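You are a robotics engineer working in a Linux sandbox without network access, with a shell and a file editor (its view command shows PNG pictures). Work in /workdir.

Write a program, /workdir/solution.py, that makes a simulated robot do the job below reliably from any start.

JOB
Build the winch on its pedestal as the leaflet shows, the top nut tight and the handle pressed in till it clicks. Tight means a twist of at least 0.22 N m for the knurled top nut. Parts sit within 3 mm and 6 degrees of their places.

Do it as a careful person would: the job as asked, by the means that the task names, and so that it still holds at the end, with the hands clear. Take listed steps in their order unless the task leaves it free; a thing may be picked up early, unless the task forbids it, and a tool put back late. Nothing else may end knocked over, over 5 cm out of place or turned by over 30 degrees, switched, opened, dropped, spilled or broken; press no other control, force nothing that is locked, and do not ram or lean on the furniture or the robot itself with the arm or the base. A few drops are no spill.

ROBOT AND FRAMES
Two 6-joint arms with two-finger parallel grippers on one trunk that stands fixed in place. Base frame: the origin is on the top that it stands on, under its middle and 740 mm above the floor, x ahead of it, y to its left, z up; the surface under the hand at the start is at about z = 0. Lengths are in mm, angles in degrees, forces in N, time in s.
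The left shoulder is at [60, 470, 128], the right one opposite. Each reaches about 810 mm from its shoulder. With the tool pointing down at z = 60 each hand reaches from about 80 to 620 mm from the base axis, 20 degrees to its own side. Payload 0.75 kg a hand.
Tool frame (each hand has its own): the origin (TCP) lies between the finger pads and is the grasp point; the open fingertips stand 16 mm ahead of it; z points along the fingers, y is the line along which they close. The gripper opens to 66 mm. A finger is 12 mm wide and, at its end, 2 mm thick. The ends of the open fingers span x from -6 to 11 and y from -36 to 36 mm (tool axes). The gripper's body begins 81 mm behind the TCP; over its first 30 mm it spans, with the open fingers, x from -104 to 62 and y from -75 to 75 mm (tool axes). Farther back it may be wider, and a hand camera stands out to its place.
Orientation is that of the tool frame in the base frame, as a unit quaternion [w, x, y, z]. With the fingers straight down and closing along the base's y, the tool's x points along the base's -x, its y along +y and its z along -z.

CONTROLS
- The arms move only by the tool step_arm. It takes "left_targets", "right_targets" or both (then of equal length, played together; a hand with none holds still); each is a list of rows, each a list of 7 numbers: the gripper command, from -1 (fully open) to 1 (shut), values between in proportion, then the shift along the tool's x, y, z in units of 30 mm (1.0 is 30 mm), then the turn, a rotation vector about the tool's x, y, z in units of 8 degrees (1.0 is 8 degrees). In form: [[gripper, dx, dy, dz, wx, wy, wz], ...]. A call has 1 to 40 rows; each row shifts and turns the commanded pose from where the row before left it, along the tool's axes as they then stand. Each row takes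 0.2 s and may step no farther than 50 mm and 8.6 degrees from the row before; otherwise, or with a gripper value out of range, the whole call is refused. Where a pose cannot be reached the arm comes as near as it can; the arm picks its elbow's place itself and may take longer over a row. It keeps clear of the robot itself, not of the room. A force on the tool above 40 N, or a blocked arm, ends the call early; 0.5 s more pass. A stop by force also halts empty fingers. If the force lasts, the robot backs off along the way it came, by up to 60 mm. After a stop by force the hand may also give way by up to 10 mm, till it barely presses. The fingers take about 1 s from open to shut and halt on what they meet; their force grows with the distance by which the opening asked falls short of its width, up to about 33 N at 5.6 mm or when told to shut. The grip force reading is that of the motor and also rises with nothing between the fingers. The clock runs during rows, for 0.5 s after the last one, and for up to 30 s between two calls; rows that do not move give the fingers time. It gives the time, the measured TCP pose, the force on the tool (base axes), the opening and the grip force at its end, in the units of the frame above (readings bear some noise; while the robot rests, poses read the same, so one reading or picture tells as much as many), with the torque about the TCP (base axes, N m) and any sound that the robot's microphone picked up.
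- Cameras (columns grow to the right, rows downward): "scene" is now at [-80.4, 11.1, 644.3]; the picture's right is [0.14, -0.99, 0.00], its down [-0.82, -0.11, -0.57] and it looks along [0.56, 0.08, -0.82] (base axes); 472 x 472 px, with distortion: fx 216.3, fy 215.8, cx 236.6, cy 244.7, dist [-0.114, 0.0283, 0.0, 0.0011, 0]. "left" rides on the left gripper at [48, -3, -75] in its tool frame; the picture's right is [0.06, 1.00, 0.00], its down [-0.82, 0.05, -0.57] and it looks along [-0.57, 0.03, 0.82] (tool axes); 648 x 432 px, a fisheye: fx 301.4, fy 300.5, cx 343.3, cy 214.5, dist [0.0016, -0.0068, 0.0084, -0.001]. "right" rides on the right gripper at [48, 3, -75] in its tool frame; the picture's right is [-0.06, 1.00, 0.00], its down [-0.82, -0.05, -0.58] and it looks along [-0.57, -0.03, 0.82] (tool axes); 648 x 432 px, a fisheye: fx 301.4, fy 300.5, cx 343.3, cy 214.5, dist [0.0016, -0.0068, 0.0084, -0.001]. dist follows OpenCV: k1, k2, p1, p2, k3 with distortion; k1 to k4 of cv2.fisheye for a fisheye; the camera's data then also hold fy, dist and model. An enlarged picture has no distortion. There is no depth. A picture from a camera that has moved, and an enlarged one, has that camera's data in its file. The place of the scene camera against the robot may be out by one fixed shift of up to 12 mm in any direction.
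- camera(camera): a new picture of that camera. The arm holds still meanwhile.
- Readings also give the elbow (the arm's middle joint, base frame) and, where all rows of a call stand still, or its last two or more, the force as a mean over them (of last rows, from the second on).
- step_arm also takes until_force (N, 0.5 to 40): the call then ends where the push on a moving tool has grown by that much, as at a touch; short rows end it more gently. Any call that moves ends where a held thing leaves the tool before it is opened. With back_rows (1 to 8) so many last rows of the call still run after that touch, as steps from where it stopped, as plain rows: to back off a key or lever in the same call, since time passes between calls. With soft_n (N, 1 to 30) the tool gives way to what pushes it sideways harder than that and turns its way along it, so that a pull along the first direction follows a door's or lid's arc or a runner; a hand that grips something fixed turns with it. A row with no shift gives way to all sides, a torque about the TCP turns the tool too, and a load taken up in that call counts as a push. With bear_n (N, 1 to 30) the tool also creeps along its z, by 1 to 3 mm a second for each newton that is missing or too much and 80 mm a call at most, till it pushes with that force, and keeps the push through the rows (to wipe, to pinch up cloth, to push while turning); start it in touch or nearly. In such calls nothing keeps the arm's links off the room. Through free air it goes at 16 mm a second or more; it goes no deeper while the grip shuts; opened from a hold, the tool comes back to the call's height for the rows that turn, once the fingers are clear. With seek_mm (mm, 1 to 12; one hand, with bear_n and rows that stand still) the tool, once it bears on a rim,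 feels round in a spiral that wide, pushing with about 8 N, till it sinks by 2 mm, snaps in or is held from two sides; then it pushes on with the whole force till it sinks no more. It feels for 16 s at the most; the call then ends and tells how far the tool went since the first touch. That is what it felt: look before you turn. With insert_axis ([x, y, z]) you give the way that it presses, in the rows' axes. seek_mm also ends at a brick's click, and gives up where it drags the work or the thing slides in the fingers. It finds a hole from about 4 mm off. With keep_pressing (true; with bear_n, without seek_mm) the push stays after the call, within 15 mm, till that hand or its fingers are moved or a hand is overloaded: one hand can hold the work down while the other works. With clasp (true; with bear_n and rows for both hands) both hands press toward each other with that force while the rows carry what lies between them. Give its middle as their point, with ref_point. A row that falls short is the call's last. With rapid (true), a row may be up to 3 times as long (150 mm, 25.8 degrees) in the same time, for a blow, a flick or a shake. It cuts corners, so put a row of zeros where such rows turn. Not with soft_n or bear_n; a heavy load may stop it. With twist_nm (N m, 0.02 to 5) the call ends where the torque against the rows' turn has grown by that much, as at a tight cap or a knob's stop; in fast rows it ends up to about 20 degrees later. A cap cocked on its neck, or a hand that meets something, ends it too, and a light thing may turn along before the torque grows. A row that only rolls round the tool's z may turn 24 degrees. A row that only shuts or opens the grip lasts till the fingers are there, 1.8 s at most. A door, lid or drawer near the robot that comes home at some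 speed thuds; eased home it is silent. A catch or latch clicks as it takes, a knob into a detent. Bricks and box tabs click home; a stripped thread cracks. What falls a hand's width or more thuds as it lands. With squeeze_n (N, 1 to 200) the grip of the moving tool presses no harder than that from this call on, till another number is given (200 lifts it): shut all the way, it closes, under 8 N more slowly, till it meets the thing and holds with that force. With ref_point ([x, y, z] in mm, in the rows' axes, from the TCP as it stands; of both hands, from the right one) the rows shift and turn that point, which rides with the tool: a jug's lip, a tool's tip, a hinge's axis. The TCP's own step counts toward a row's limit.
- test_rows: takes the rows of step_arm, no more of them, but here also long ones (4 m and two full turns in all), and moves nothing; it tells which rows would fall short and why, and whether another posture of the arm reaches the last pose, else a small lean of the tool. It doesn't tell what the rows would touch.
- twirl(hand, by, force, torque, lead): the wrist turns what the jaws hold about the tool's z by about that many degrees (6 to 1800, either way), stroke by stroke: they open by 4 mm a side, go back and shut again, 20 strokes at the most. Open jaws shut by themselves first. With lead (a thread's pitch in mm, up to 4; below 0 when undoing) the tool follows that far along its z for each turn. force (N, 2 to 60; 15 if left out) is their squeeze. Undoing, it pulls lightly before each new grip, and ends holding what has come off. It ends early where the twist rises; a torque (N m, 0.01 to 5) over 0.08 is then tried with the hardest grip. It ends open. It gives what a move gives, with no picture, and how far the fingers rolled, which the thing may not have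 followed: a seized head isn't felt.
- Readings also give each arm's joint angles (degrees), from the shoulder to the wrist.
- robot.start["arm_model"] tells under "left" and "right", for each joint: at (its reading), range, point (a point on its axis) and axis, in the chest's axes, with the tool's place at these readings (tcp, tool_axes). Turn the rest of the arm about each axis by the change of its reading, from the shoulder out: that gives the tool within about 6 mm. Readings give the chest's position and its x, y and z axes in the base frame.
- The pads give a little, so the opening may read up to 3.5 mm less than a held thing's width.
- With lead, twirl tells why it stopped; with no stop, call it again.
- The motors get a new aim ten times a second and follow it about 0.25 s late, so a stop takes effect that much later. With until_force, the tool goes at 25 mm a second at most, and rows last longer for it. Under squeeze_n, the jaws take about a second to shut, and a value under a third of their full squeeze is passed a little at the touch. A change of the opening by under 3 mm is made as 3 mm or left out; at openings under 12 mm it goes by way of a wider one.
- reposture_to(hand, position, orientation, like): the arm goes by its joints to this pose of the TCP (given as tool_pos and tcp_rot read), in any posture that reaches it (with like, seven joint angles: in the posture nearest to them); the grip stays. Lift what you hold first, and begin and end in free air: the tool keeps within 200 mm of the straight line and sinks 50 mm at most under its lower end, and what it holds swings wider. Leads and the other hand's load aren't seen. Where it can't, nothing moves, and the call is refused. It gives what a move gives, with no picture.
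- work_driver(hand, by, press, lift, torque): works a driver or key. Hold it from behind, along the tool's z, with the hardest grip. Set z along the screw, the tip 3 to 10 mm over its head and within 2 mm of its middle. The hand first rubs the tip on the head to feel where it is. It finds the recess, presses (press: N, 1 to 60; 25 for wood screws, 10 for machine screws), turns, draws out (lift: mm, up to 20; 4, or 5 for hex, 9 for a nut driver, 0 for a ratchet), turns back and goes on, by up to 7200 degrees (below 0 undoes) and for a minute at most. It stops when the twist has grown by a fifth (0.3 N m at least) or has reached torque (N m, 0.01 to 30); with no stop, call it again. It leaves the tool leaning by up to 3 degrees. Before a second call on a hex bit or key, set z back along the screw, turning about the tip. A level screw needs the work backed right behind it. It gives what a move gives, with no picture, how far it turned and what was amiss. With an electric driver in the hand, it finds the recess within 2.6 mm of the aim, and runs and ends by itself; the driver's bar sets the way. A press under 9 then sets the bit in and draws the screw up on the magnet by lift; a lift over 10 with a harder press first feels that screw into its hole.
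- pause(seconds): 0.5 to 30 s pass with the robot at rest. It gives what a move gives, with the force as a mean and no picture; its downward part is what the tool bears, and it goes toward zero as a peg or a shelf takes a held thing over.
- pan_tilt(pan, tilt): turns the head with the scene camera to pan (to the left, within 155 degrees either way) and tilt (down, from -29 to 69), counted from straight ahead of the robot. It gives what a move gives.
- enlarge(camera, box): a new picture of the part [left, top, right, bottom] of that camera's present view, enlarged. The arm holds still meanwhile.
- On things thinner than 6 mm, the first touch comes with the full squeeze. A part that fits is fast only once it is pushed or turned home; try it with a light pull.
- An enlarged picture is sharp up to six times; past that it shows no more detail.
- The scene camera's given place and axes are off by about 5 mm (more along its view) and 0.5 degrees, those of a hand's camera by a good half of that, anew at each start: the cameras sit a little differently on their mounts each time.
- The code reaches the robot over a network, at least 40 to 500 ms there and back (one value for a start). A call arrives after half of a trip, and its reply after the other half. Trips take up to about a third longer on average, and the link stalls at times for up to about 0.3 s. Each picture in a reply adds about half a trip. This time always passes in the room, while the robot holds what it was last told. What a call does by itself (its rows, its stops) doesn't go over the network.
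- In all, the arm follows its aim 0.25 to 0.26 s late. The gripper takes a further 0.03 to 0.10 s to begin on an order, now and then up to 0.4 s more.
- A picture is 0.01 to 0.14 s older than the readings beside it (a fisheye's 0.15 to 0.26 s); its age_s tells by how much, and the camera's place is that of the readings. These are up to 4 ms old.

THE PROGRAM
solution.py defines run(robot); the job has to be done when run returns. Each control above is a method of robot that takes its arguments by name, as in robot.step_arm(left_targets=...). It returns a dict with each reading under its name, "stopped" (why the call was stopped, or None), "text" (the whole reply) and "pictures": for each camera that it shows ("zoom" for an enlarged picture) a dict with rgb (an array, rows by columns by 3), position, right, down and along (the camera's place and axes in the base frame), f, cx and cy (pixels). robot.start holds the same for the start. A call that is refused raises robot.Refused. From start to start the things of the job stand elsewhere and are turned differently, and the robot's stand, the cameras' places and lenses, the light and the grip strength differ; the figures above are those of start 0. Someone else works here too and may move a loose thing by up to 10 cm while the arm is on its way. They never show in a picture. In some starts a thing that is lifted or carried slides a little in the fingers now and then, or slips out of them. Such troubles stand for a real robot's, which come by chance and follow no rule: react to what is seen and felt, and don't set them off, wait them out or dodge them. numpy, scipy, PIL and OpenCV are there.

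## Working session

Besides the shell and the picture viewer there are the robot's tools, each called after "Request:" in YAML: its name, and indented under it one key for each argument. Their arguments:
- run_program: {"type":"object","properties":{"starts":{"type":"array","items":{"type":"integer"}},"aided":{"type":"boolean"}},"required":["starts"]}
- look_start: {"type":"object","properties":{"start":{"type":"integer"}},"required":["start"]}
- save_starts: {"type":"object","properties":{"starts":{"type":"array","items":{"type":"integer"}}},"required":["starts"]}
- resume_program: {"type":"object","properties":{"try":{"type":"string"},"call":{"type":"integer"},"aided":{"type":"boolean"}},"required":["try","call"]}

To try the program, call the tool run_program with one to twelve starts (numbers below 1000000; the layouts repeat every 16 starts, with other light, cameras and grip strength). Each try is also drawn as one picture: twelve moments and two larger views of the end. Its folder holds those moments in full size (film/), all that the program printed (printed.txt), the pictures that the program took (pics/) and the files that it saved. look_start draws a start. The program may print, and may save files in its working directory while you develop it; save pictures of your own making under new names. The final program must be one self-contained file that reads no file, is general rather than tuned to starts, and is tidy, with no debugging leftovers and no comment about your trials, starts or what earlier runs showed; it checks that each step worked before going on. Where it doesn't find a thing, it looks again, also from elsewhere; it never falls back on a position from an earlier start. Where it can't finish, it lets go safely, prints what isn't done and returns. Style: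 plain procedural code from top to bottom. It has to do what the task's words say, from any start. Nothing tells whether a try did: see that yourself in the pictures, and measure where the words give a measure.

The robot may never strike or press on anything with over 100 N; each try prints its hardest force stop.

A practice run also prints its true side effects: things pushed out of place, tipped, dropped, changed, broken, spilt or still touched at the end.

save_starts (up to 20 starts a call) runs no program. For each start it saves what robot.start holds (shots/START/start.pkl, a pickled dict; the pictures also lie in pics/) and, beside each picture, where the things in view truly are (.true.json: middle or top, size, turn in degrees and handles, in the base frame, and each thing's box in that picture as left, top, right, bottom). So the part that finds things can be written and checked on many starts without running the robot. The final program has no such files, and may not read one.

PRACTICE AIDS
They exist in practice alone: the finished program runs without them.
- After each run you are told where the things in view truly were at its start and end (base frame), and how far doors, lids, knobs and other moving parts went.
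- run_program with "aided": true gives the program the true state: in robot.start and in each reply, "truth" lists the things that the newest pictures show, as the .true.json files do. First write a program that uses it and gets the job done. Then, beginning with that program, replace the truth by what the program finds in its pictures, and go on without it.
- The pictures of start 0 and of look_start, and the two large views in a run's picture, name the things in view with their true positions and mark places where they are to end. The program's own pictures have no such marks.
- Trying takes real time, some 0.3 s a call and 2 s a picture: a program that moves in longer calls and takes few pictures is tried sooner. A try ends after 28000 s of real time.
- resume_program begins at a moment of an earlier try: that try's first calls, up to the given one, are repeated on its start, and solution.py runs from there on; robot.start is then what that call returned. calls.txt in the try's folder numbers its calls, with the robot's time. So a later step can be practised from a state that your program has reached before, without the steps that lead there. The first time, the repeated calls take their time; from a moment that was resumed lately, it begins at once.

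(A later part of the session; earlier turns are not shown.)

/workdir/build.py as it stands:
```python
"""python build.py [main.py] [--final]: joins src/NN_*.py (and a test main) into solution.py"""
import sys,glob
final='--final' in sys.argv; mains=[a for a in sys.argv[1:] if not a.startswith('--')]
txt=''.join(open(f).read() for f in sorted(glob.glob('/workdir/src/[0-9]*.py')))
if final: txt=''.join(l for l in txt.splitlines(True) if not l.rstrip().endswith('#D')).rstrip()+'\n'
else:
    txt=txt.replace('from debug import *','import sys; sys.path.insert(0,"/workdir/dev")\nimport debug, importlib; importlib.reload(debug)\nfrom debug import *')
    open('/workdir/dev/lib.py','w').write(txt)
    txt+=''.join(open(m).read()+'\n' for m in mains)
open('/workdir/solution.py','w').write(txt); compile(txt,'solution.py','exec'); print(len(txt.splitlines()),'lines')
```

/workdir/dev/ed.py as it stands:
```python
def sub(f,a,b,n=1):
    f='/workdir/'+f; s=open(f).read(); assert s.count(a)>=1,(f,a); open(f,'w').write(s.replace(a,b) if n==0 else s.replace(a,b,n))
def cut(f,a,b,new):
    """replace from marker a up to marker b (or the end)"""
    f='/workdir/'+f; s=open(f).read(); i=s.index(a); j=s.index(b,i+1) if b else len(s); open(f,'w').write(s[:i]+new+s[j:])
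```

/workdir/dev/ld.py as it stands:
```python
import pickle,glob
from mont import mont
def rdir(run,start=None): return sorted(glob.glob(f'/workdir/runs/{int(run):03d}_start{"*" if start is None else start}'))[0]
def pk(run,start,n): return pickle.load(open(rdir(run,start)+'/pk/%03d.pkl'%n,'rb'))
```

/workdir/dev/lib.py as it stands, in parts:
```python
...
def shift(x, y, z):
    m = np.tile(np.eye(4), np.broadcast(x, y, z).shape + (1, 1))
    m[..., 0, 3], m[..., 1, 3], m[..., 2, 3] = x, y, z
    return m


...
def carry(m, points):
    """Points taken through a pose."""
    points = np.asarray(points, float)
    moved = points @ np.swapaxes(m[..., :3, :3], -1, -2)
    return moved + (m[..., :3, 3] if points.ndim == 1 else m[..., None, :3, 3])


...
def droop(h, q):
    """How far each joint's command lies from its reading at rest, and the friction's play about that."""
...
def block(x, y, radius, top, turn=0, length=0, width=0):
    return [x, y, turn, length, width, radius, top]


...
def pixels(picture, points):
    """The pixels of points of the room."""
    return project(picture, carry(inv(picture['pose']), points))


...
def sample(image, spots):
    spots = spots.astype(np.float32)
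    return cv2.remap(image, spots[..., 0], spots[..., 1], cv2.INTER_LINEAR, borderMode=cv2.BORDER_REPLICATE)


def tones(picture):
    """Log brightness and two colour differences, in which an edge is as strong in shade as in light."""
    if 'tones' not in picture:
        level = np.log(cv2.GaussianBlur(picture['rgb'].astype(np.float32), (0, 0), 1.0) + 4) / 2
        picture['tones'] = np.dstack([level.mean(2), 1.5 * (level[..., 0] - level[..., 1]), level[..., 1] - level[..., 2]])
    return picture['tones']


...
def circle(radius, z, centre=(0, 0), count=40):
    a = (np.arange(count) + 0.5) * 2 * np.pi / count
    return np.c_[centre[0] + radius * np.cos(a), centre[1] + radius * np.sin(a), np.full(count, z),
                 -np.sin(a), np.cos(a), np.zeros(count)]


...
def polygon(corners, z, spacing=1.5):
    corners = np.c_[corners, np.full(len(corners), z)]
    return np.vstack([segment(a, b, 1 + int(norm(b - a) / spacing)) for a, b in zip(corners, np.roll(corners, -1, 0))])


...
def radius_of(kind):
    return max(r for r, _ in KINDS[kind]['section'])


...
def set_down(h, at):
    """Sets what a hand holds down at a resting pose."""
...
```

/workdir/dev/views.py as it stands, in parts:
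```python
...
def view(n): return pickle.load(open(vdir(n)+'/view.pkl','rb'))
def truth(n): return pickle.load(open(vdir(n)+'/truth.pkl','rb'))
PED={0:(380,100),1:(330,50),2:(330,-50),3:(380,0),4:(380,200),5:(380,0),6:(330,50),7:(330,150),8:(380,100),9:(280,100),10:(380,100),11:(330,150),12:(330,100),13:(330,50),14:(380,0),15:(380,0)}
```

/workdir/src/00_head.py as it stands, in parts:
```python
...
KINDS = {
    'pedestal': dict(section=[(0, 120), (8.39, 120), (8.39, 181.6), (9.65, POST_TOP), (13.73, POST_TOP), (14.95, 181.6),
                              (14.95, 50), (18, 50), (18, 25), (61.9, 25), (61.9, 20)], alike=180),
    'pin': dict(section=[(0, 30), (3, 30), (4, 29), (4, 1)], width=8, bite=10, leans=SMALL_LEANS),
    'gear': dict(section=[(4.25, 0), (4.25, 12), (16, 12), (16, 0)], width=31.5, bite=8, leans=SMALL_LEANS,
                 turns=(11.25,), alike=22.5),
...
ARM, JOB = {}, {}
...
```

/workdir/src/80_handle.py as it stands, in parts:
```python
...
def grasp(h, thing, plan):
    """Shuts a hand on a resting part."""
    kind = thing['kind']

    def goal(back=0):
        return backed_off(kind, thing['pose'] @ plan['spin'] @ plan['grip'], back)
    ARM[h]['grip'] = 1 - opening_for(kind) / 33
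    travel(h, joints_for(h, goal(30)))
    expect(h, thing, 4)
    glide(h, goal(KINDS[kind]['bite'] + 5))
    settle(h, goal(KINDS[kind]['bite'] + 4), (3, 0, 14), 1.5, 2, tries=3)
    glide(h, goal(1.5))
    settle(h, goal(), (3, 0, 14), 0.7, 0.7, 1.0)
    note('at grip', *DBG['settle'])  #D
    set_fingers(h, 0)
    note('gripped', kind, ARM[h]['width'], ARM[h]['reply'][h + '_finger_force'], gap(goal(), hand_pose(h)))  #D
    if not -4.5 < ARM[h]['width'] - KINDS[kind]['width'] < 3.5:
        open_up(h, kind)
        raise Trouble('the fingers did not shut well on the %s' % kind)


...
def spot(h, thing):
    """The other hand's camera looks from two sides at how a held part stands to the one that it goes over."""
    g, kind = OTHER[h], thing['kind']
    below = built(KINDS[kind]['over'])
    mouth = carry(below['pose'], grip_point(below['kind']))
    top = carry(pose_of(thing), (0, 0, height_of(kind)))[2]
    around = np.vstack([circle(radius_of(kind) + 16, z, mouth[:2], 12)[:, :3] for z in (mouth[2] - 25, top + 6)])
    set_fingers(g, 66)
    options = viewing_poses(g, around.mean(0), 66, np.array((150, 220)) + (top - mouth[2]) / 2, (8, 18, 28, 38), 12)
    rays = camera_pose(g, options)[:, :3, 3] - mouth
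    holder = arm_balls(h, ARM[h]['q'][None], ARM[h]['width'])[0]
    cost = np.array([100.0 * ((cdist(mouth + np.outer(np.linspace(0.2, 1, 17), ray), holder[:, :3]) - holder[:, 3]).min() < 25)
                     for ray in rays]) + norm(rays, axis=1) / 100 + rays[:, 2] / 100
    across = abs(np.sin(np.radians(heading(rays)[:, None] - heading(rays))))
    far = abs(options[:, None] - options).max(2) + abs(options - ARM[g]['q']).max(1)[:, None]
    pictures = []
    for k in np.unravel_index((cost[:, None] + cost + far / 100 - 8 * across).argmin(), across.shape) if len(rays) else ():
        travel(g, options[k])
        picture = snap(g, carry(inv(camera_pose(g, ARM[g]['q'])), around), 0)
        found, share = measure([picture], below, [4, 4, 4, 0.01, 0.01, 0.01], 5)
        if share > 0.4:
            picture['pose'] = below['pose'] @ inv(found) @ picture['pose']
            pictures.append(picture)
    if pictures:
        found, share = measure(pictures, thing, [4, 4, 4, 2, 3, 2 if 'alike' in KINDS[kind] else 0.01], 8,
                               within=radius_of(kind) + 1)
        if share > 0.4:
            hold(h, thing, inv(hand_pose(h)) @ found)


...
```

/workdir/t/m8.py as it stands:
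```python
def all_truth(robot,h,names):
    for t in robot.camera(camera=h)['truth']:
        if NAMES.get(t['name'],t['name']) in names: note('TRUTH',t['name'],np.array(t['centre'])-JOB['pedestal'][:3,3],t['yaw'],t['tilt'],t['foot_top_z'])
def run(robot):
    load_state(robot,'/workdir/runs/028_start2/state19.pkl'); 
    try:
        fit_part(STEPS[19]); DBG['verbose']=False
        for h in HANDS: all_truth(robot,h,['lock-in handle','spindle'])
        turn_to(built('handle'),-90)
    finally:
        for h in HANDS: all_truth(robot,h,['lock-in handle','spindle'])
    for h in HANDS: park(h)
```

View /workdir/v/a.png

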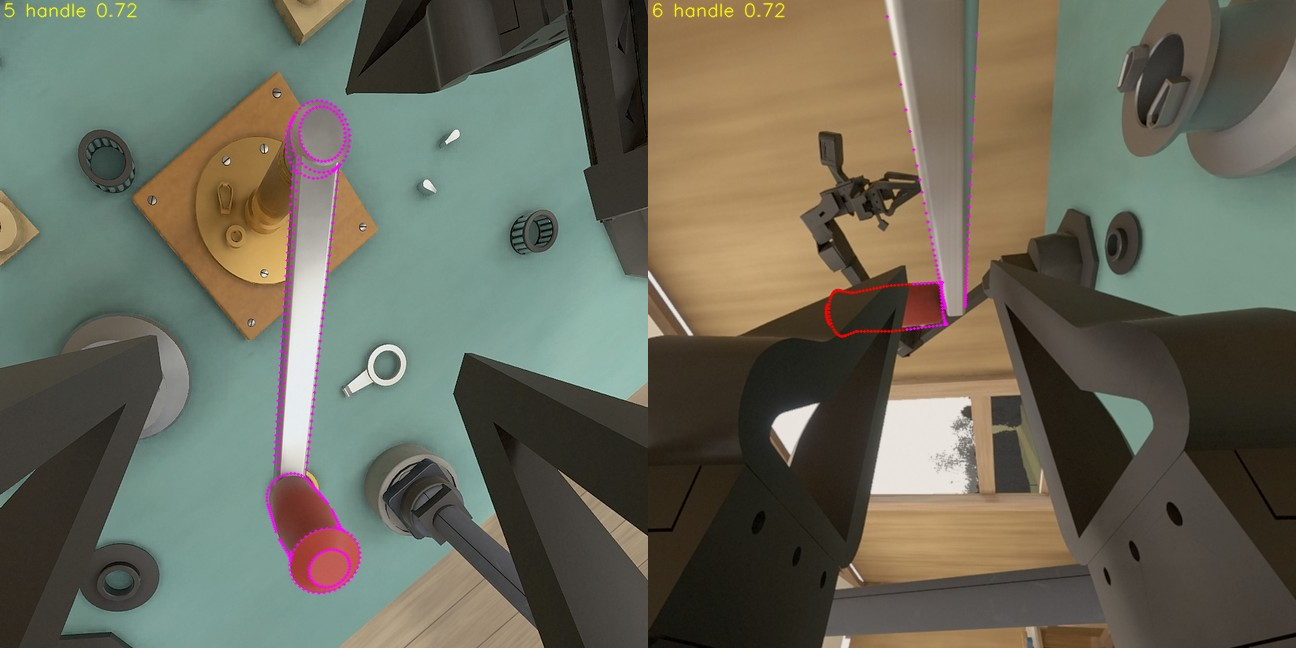

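```bash
cd /workdir && python - <<'EOF'
import sys; sys.path.insert(0,'/workdir/dev')
from ed import *
f='src/80_handle.py'
sub(f,"if not -4.5 < ARM[h]['width'] - KINDS[kind]['width'] < 3.5:","if not (-9 if kind == 'handle' else -4.5) < ARM[h]['width'] - KINDS[kind]['width'] < 3.5:")
sub(f,"circle(radius_of(kind) + 16, z","circle(radius_of(kind) + 26, z")
sub(f,"""within=radius_of(kind) + 1)
        if share > 0.4:""","""within=radius_of(kind) + 1)
        if share > 0.3:""")
EOF
python build.py t/aid.py t/m8.py
```

```text
1796 lines
```

Request:
resume_program:
  try: "028_start2"
  call: 40
  aided: true

```text
start 2: the program ran to its end; ended at 272 s after 89 calls; force stops 0; side effects: none; picture: runs/032_start2/film.png
truly, at the start (base frame, mm): gear pin middle [319.0, -367.0, 15.0], turned 167.0 degrees; gear middle [540.0, -288.0, 6.0], turned -173.0 degrees; gear pin middle [545.0, 47.0, 15.0], turned -89.0 degrees; gear middle [507.0, -121.0, 6.0], turned -17.0 degrees; pawl middle [272.0, -248.0, 7.0], turned 91.0 degrees; pawl middle [344.0, -246.0, 7.0], turned 6.0 degrees; pawl middle [334.0, -152.0, 7.0], turned -161.0 degrees; pawl middle [250.0, -204.0, 7.0], turned -159.0 degrees; drum washer middle [445.0, -354.0, 15.0], turned -90.0 degrees; roller cage middle [441.0, 31.0, 12.0], turned -104.0 degrees; roller cage middle [139.0, -280.0, 12.0], turned -128.0 degrees; spacer middle [267.0, -442.0, 5.0], turned -159.0 degrees; drum middle [299.0, 147.0, 50.0], turned 152.0 degrees; deep jaw middle [610.0, 273.0, 17.0], turned 4.0 degrees; stripper ring middle [88.0, 103.0, 5.0], turned 174.0 degrees; flat jaw middle [146.0, 311.0, 8.0], turned 63.0 degrees
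truly, at the end (base frame, mm): gear pin middle [319.0, -367.0, 15.0], turned 167.0 degrees; gear middle [540.0, -288.0, 6.0], turned -173.0 degrees; gear middle [507.0, -121.0, 6.0], turned -17.0 degrees; pawl middle [272.0, -248.0, 7.0], turned 91.0 degrees; pawl middle [344.0, -246.0, 7.0], turned 6.0 degrees; pawl middle [334.0, -152.0, 7.0], turned -161.0 degrees; pawl middle [250.0, -204.0, 7.0], turned -159.0 degrees; drum washer middle [445.0, -354.0, 15.0], turned -90.0 degrees; roller cage middle [441.0, 31.0, 12.0], turned -104.0 degrees; roller cage middle [139.0, -280.0, 12.0], turned -128.0 degrees; spacer middle [267.0, -442.0, 5.0], turned -159.0 degrees; drum middle [299.0, 147.0, 50.0], turned 152.0 degrees; deep jaw middle [610.0, 273.0, 17.0], turned 4.0 degrees; stripper ring middle [88.0, 103.0, 5.0], turned 174.0 degrees; flat jaw middle [146.0, 311.0, 8.0], turned 63.0 degrees; feeder arm middle [134.0, -49.0, 5.0], turned 173.0 degrees
```

```bash
cd /workdir && cut -c1-200 runs/032_start2/log.txt | grep -v -E "  press|  push"; cat dev/views.py
```

```text
[   0    0 p0] PLAN handle [460. 140.   8.] left lean -4 score 40.9 {'seat_spin': -135.0, 'release': 2.0} 
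[  92    5 p1] measure handle [ 1.92 -0.32 -0.32 -0.38 -0.31  0.01] 0.78 338
[  95    7 p2] measure handle [ 0.79  2.87  0.34  0.65 -0.04  0.57] 0.8 200
[ 104    9 p2] at grip 3 [ 0.37 -0.35  0.33  0.28  0.62 -0.03]
[ 106   10 p2] gripped handle 19.8 33.1 [ 0.63 -0.34  0.36  0.28  0.46 -0.04]
[ 123   19 p3] measure handle [ 0.79 -0.3   0.72  0.1  -0.1   0.02] 0.94 118
[ 132   24 p4] measure spindle [ 0.09  1.3   0.51 -0.   -0.   -0.  ] 0.46 160
[ 138   28 p5] measure spindle [-2.42  1.1   0.47  0.   -0.   -0.  ] 0.64 160
[ 138   28 p5] measure handle [ 2.7  -3.14  0.2  -0.64  0.47 -0.14] 0.61 210
[ 146   31 p5] over 3 [-0.   -0.21 -1.34  0.53  0.04 -0.36]
[ 192   55 p5] TEXT heard: snap
[ 196   58 p5] in at attempt 0
[ 203   62 p6] measure handle [-0.64  1.39 -2.16 -0.08 -1.01 -0.09] 0.73 385
[ 203   62 p6] inspect handle True [-0.24  1.21 -0.43 -0.08 -1.01 -0.09]
[ 203   64 p6] TRUTH spindle [  0.   0. 145.] -157.0 1 [84.0, 206.0]
[ 203   64 p6] PLAN handle [330. -50. 192.] right lean -130 score 31.2 {'angle': 70.0} 
[ 219   70 p7] measure handle [-1.23 -0.07 -2.55 -0.59 -1.1   0.19] 0.8 105
[ 226   72 p7] at grip 2 [ 0.25  0.08 -0.55 -0.26  0.22 -0.9 ]
[ 227   73 p7] gripped handle 12.5 33.0 [ 0.13  0.15  0.25 -0.17  0.29 -0.82]
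[ 233   76 p7] stroke handle 70.0 69.89 None [ 0.  -0.5  0.5] [0.07, 0.04, 0.01]
[ 241   79 p8] measure handle [-0.83  0.19 -3.82 -0.64 -0.79  0.13] 0.69 244
[ 241   79 p8] inspect handle True [-0.54  0.11 -2.82 -0.64 -0.79  0.13]
[ 241   80 p8] PLAN handle [330. -50. 192.] right lean 20 score 33.2 {'angle': 65.06270481133768} 
[ 246   82 p9] measure handle [-1.67  0.88 -0.47 -0.48  0.51 -0.6 ] 0.74 221
[ 252   84 p9] at grip 1 [-0.57 -0.17 -0.65 -0.61  0.22  0.24]
[ 253   84 p9] gripped handle 19.8 32.8 [-0.84 -0.11 -0.51 -0.63  0.33  0.24]
[ 258   87 p9] stroke handle 65.06 65.12 None [-0.4  0.7 -0.7] [0.06, 0.07, 0.06]
[ 265   90 p10] measure handle [-0.72 -0.47 -3.72  0.7  -0.71 -0.54] 0.74 349
[ 265   90 p10] inspect handle True [ 0.86 -0.11 -2.15  0.7  -0.71 -0.54]
import pickle,glob,numpy as np
def vdir(n): return sorted(glob.glob(f'/workdir/runs/02[567]_start{n}'))[-1]
def view(n): return pickle.load(open(vdir(n)+'/view.pkl','rb'))
def truth(n): return pickle.load(open(vdir(n)+'/truth.pkl','rb'))
PED={0:(380,100),1:(330,50),2:(330,-50),3:(380,0),4:(380,200),5:(380,0),6:(330,50),7:(330,150),8:(380,100),9:(280,100),10:(380,100),11:(330,150),12:(330,100),13:(330,50),14:(380,0),15:(380,0)}
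```

```bash
cd /workdir
ls runs/032_start2/film; python -c "
import cv2;im=cv2.imread('/workdir/runs/032_start2/film.png');print(im.shape);h=im.shape[0];cv2.imwrite('/workdir/v/a.png',im[int(h*0.55):])"
```

```text
00_78s.png
01_95s.png
02_101s.png
03_117s.png
04_133s.png
05_150s.png
06_166s.png
07_184s.png
08_213s.png
09_237s.png
10_251s.png
11_272s.png
(1000, 1280, 3)
```

View /workdir/v/a.png

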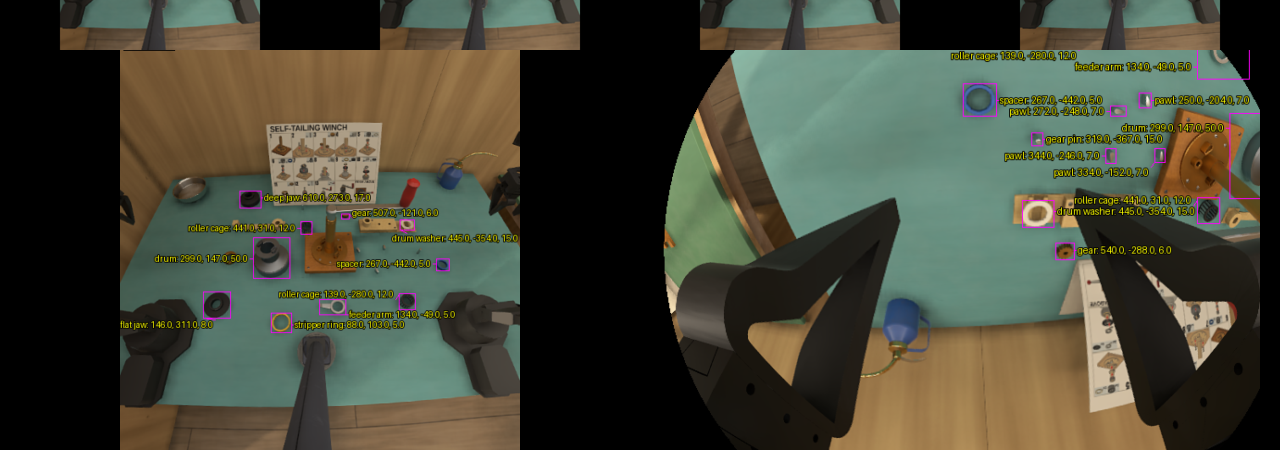

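```bash
cd /workdir && cat t/m7.py; python - <<'EOF'
import sys; sys.path.insert(0,'/workdir/dev')
from views import *
import cv2
v=view(14); print({k:(x.shape if hasattr(x,'shape') else x) for k,x in v.items()}, v['pose'][:3,3]); T=truth(14); print(T[0][0], T[1:])
im=(255*(v['rgb']/255.)**.75).astype(np.uint8); cv2.imwrite('/workdir/v/a.png',cv2.resize(im,None,fx=0.75,fy=0.75,interpolation=cv2.INTER_AREA)[:,:,::-1])
EOF
```

```text
def run(robot):
    wake_up(robot); DBG['keep']=False
    robot_blocks=[block(-40,0,60,700),block(60,470,90,170),block(60,-470,90,170)]
    JOB['fixtures']=robot_blocks+[block(300,0,5,190,0,600,800),block(750,0,5,280,0,250,800)]
    for h in HANDS: park(h)
    find_pedestal()
    view=overview('scene',(-90,760),(-660,700),290); view['rgb']=view['rgb'].round().astype(np.uint8)
    pickle.dump(view,open('view.pkl','wb')); cv2.imwrite('view.jpg',view['rgb'][:,:,::-1])
    pickle.dump((robot.start['truth'],JOB['pedestal'],JOB['head_error']),open('truth.pkl','wb'))
{'rgb': (1275, 2040, 3), 'fingers': (1275, 2040), 'camera': 'scene', 'pose': (4, 4), 'f': (), 'cx': (), 'cy': ()} [-88.09651557  -5.77241266 636.76906937]
{'name': 'gear pin', 'centre': [501.0, 93.0, 4.0], 'size': [8.0, 8.0, 30.0], 'yaw': 170.0, 'tilt': 90, 'foot_top_z': [-1.0, 9.0]} (array([[ 9.99970642e-01, -7.66256519e-03,  0.00000000e+00,
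         3.81534092e+02],
       [ 7.66256519e-03,  9.99970642e-01,  0.00000000e+00,
        -8.63929154e+00],
       [ 0.00000000e+00,  0.00000000e+00,  1.00000000e+00,
         0.00000000e+00],
       [ 0.00000000e+00,  0.00000000e+00,  0.00000000e+00,
         1.00000000e+00]]), array([[ 9.99968152e-01,  6.65812071e-08, -7.98087718e-03,
         1.33909883e-02],
       [-7.24163628e-05,  9.99958908e-01, -9.06510354e-03,
         2.86821165e-02],
       [ 7.98054863e-03,  9.06539279e-03,  9.99927062e-01,
        -3.12182107e+00],
       [ 0.00000000e+00,  0.00000000e+00,  0.00000000e+00,
         1.00000000e+00]]))
```

View /workdir/v/a.png

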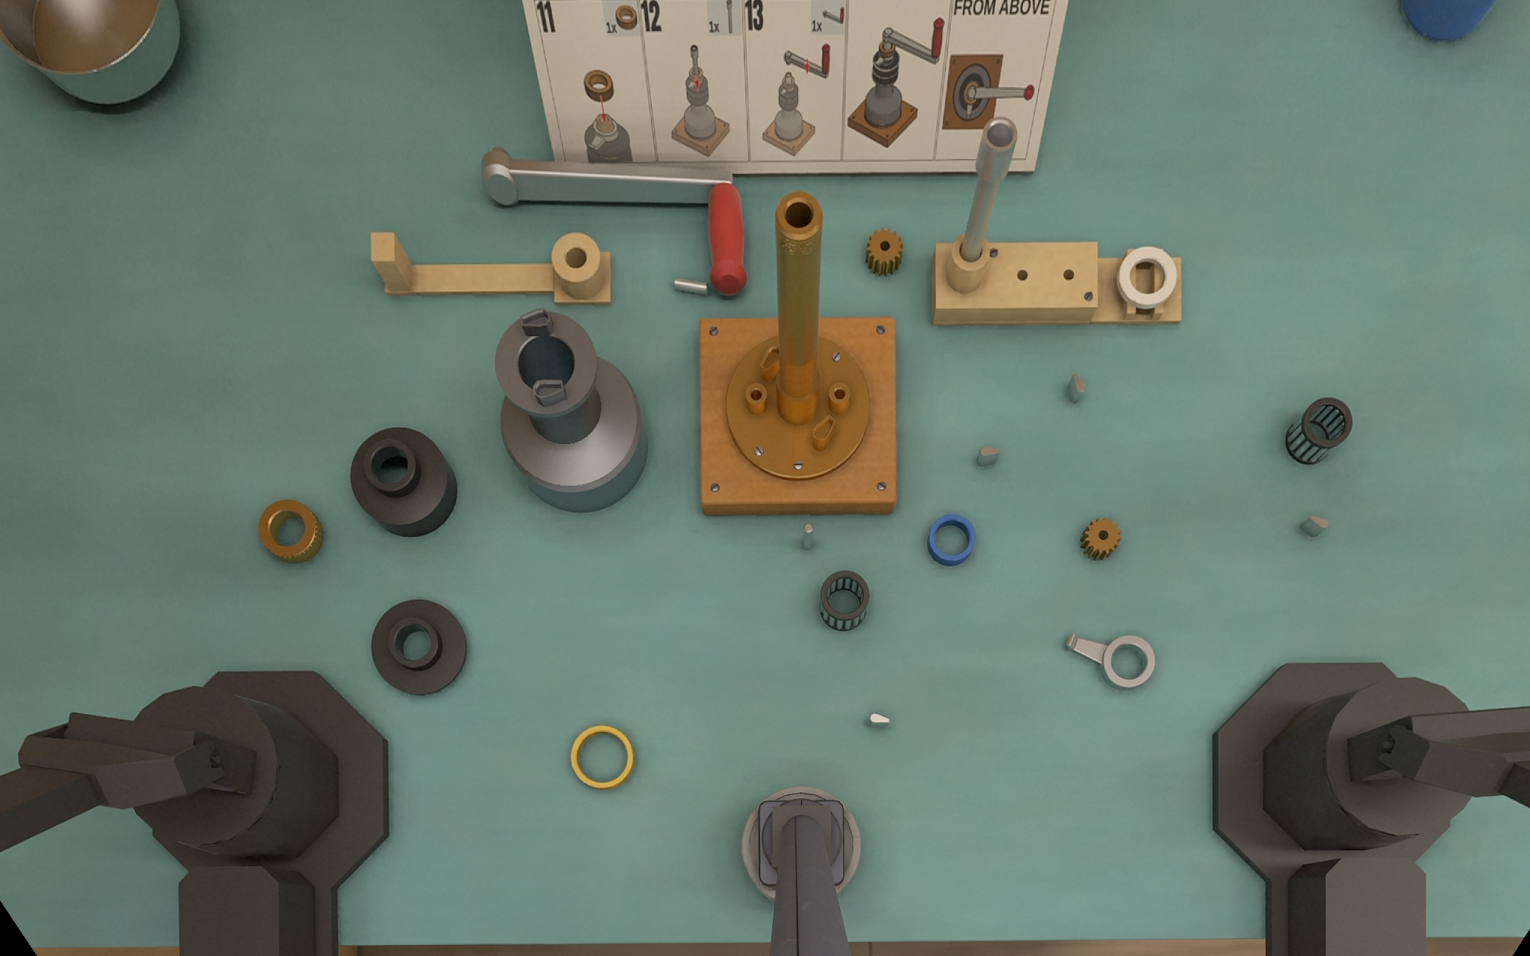

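```bash
cd /workdir && cat >> dev/views.py <<'EOF'
NAMES={'gear pin':'pin','drum washer':'washer','roller cage':'cage','stripper ring':'ring','feeder arm':'feeder','knurled top nut':'nut','lock-in handle':'handle'}
def things(n):
    """truth in the mosaic's frame: kind, centre, yaw, tilt, foot"""
    T,P,_=truth(n); out=[]; yaw=np.degrees(np.arctan2(P[1,0],P[0,0]))
    for t in T:
        c=P[:3,:3]@(np.array(t['centre'])-[*PED[n],0])+P[:3,3]
        out.append((NAMES.get(t['name'],t['name']),c,t['yaw']+yaw,t['tilt'],t['foot_top_z'][0]))
    return out
EOF
cat > dev/tone1.py <<'EOF'
import sys; sys.path.insert(0,'/workdir/dev')
from lib import *
from views import *
TOP={'pin':(0,2,30),'gear':(6,11,12),'pawl':(0,2,14),'washer':(18,23,5),'cage':(17.5,19.5,24),'spacer':(17.3,19,10),'drum':(31,37,90),'deep jaw':(17.3,20,34),'ring':(24.3,26,9),'flat jaw':(17.3,20,15)}
res={}
for n in range(16):
    v=view(n); t=tones(v); mat=np.median(t[200:900:5,300:1700:5].reshape(-1,3),0); P=truth(n)[1]
    res.setdefault('matabs',[]).append(mat)
    def add(k,pts): res.setdefault(k,[]).append(np.median(sample(t,pixels(v,pts)[None])[0],0)-mat)
    for k,c,yaw,tilt,foot in things(n):
        if k in TOP and tilt<3:
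            r0,r1,z=TOP[k]; add(k,np.vstack([circle(r,z+foot,c[:2],16)[:,:3] for r in np.linspace(r0,r1,3)]))
    add('plate',carry(P,circle(72,20)[:,:3])); add('rack',carry(P,circle(12,17,(115,-200))[:,:3])); add('stand',carry(P,circle(16,25,(130,190))[:,:3]))
    for x,y in ((100,150),(600,400),(600,-400),(300,-500),(300,500)): add('mat',circle(30,0,(x,y))[:,:3])
    add('base',circle(8,10,(120,410))[:,:3]); add('paper',carry(P,circle(30,40,(270,0))[:,:3]))
    red=(t[...,1]-mat[1]>0.9); res.setdefault('red',[]).append(np.median(t[red],0)-mat)
for k,r in res.items(): r=np.array(r); print('%-9s'%k,len(r),np.median(r,0),np.percentile(r,3,0),np.percentile(r,97,0))
EOF
python dev/tone1.py
```

```text
matabs    16 [ 2.29 -0.24  0.05] [ 2.24 -0.27  0.02] [ 2.37 -0.21  0.07]
pin       28 [0.05 0.32 0.04] [-0.22  0.24 -0.  ] [0.22 0.43 0.18]
gear      32 [-0.18  0.55  0.38] [-0.3   0.43  0.32] [-0.01  0.59  0.46]
pawl      63 [0.04 0.33 0.05] [-0.06  0.25 -0.02] [0.25 0.37 0.11]
washer    15 [0.3  0.3  0.03] [0.27 0.29 0.02] [0.36 0.3  0.03]
cage      32 [-0.39  0.27 -0.01] [-0.46  0.22 -0.02] [-0.28  0.3   0.02]
spacer    16 [-0.08 -0.1  -0.27] [-0.17 -0.12 -0.29] [-0.03 -0.06 -0.17]
drum      16 [-0.24  0.31  0.02] [-0.29  0.28 -0.  ] [-0.14  0.32  0.03]
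deep jaw  16 [-0.57  0.32  0.01] [-0.61  0.29 -0.01] [-0.38  0.33  0.03]
ring      16 [0.06 0.41 0.47] [-0.18  0.39  0.39] [0.14 0.42 0.52]
flat jaw  16 [-0.4   0.28 -0.02] [-0.55  0.26 -0.02] [-0.3   0.31  0.01]
plate     16 [-0.11  0.58  0.34] [-0.14  0.58  0.31] [-0.08  0.59  0.35]
rack      16 [0.16 0.39 0.18] [0.13 0.39 0.18] [0.21 0.4  0.19]
stand     16 [0.09 0.4  0.19] [-0.1   0.3   0.05] [0.14 0.41 0.19]
mat       80 [ 0.03 -0.   -0.  ] [-0.22 -0.02 -0.01] [0.13 0.17 0.01]
base      16 [-0.49  0.3   0.01] [-0.53  0.29  0.01] [-0.45  0.32  0.02]
paper     16 [0.22 0.29 0.02] [0.05 0.24 0.01] [0.46 0.3  0.02]
red       16 [-0.28  1.11  0.06] [-0.37  1.02  0.03] [-0.17  1.15  0.07]
```

```bash
cd /workdir && cat > dev/fix1.py <<'EOF'
import sys; sys.path.insert(0,'/workdir/dev')
from lib import *
from views import *
RACK=[block(0,-46,0,17,0,27,69),block(0,-152,0,6,0,27,38),block(0,-146,0,12,0,27,3),block(0,-169,0,12,0,27,3),block(0,0,16,40)]
STAND=[block(0,0,21,22),block(0,-3,0,5,0,23,25),block(0,85,0,5,0,12,70),block(0,158,0,35,0,12,9)]
def outline(b):
    x,y,t,l,w,r,z=b
    return circle(r,z,(x,y)) if l==0 else polygon(np.array([(l,w),(-l,w),(-l,-w),(l,-w)])+(x,y),z,3)
ims=[]
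for n in map(int,sys.argv[1:]):
    v=view(n); P=truth(n)[1]; row=[]
    for B,off in ((STAND,(130,190)),(RACK,(115,-145))):
        M=P@shift(*off,0); E=carry(M,np.vstack([outline(b) for b in B])[:,:3]); u=pixels(v,E); c=(u.min(0)+u.max(0))/2; c=(c-(190,70)).astype(int)
        im=cv2.resize(v['rgb'][c[1]:c[1]+140,c[0]:c[0]+380],None,fx=2,fy=2,interpolation=cv2.INTER_CUBIC); im=(255*(im/255.)**.75).astype(np.uint8)
        for p in (u-c+0.5)*2-0.5: cv2.circle(im,(int(p[0]*16),int(p[1]*16)),14,(255,0,255),-1,cv2.LINE_AA,4)
        row.append(im)
    ims.append(np.hstack(row))
cv2.imwrite('/workdir/v/a.png',np.vstack(ims)[:,:,::-1])
EOF
python dev/fix1.py 14 4 9 2
```

```text
(no output)
```

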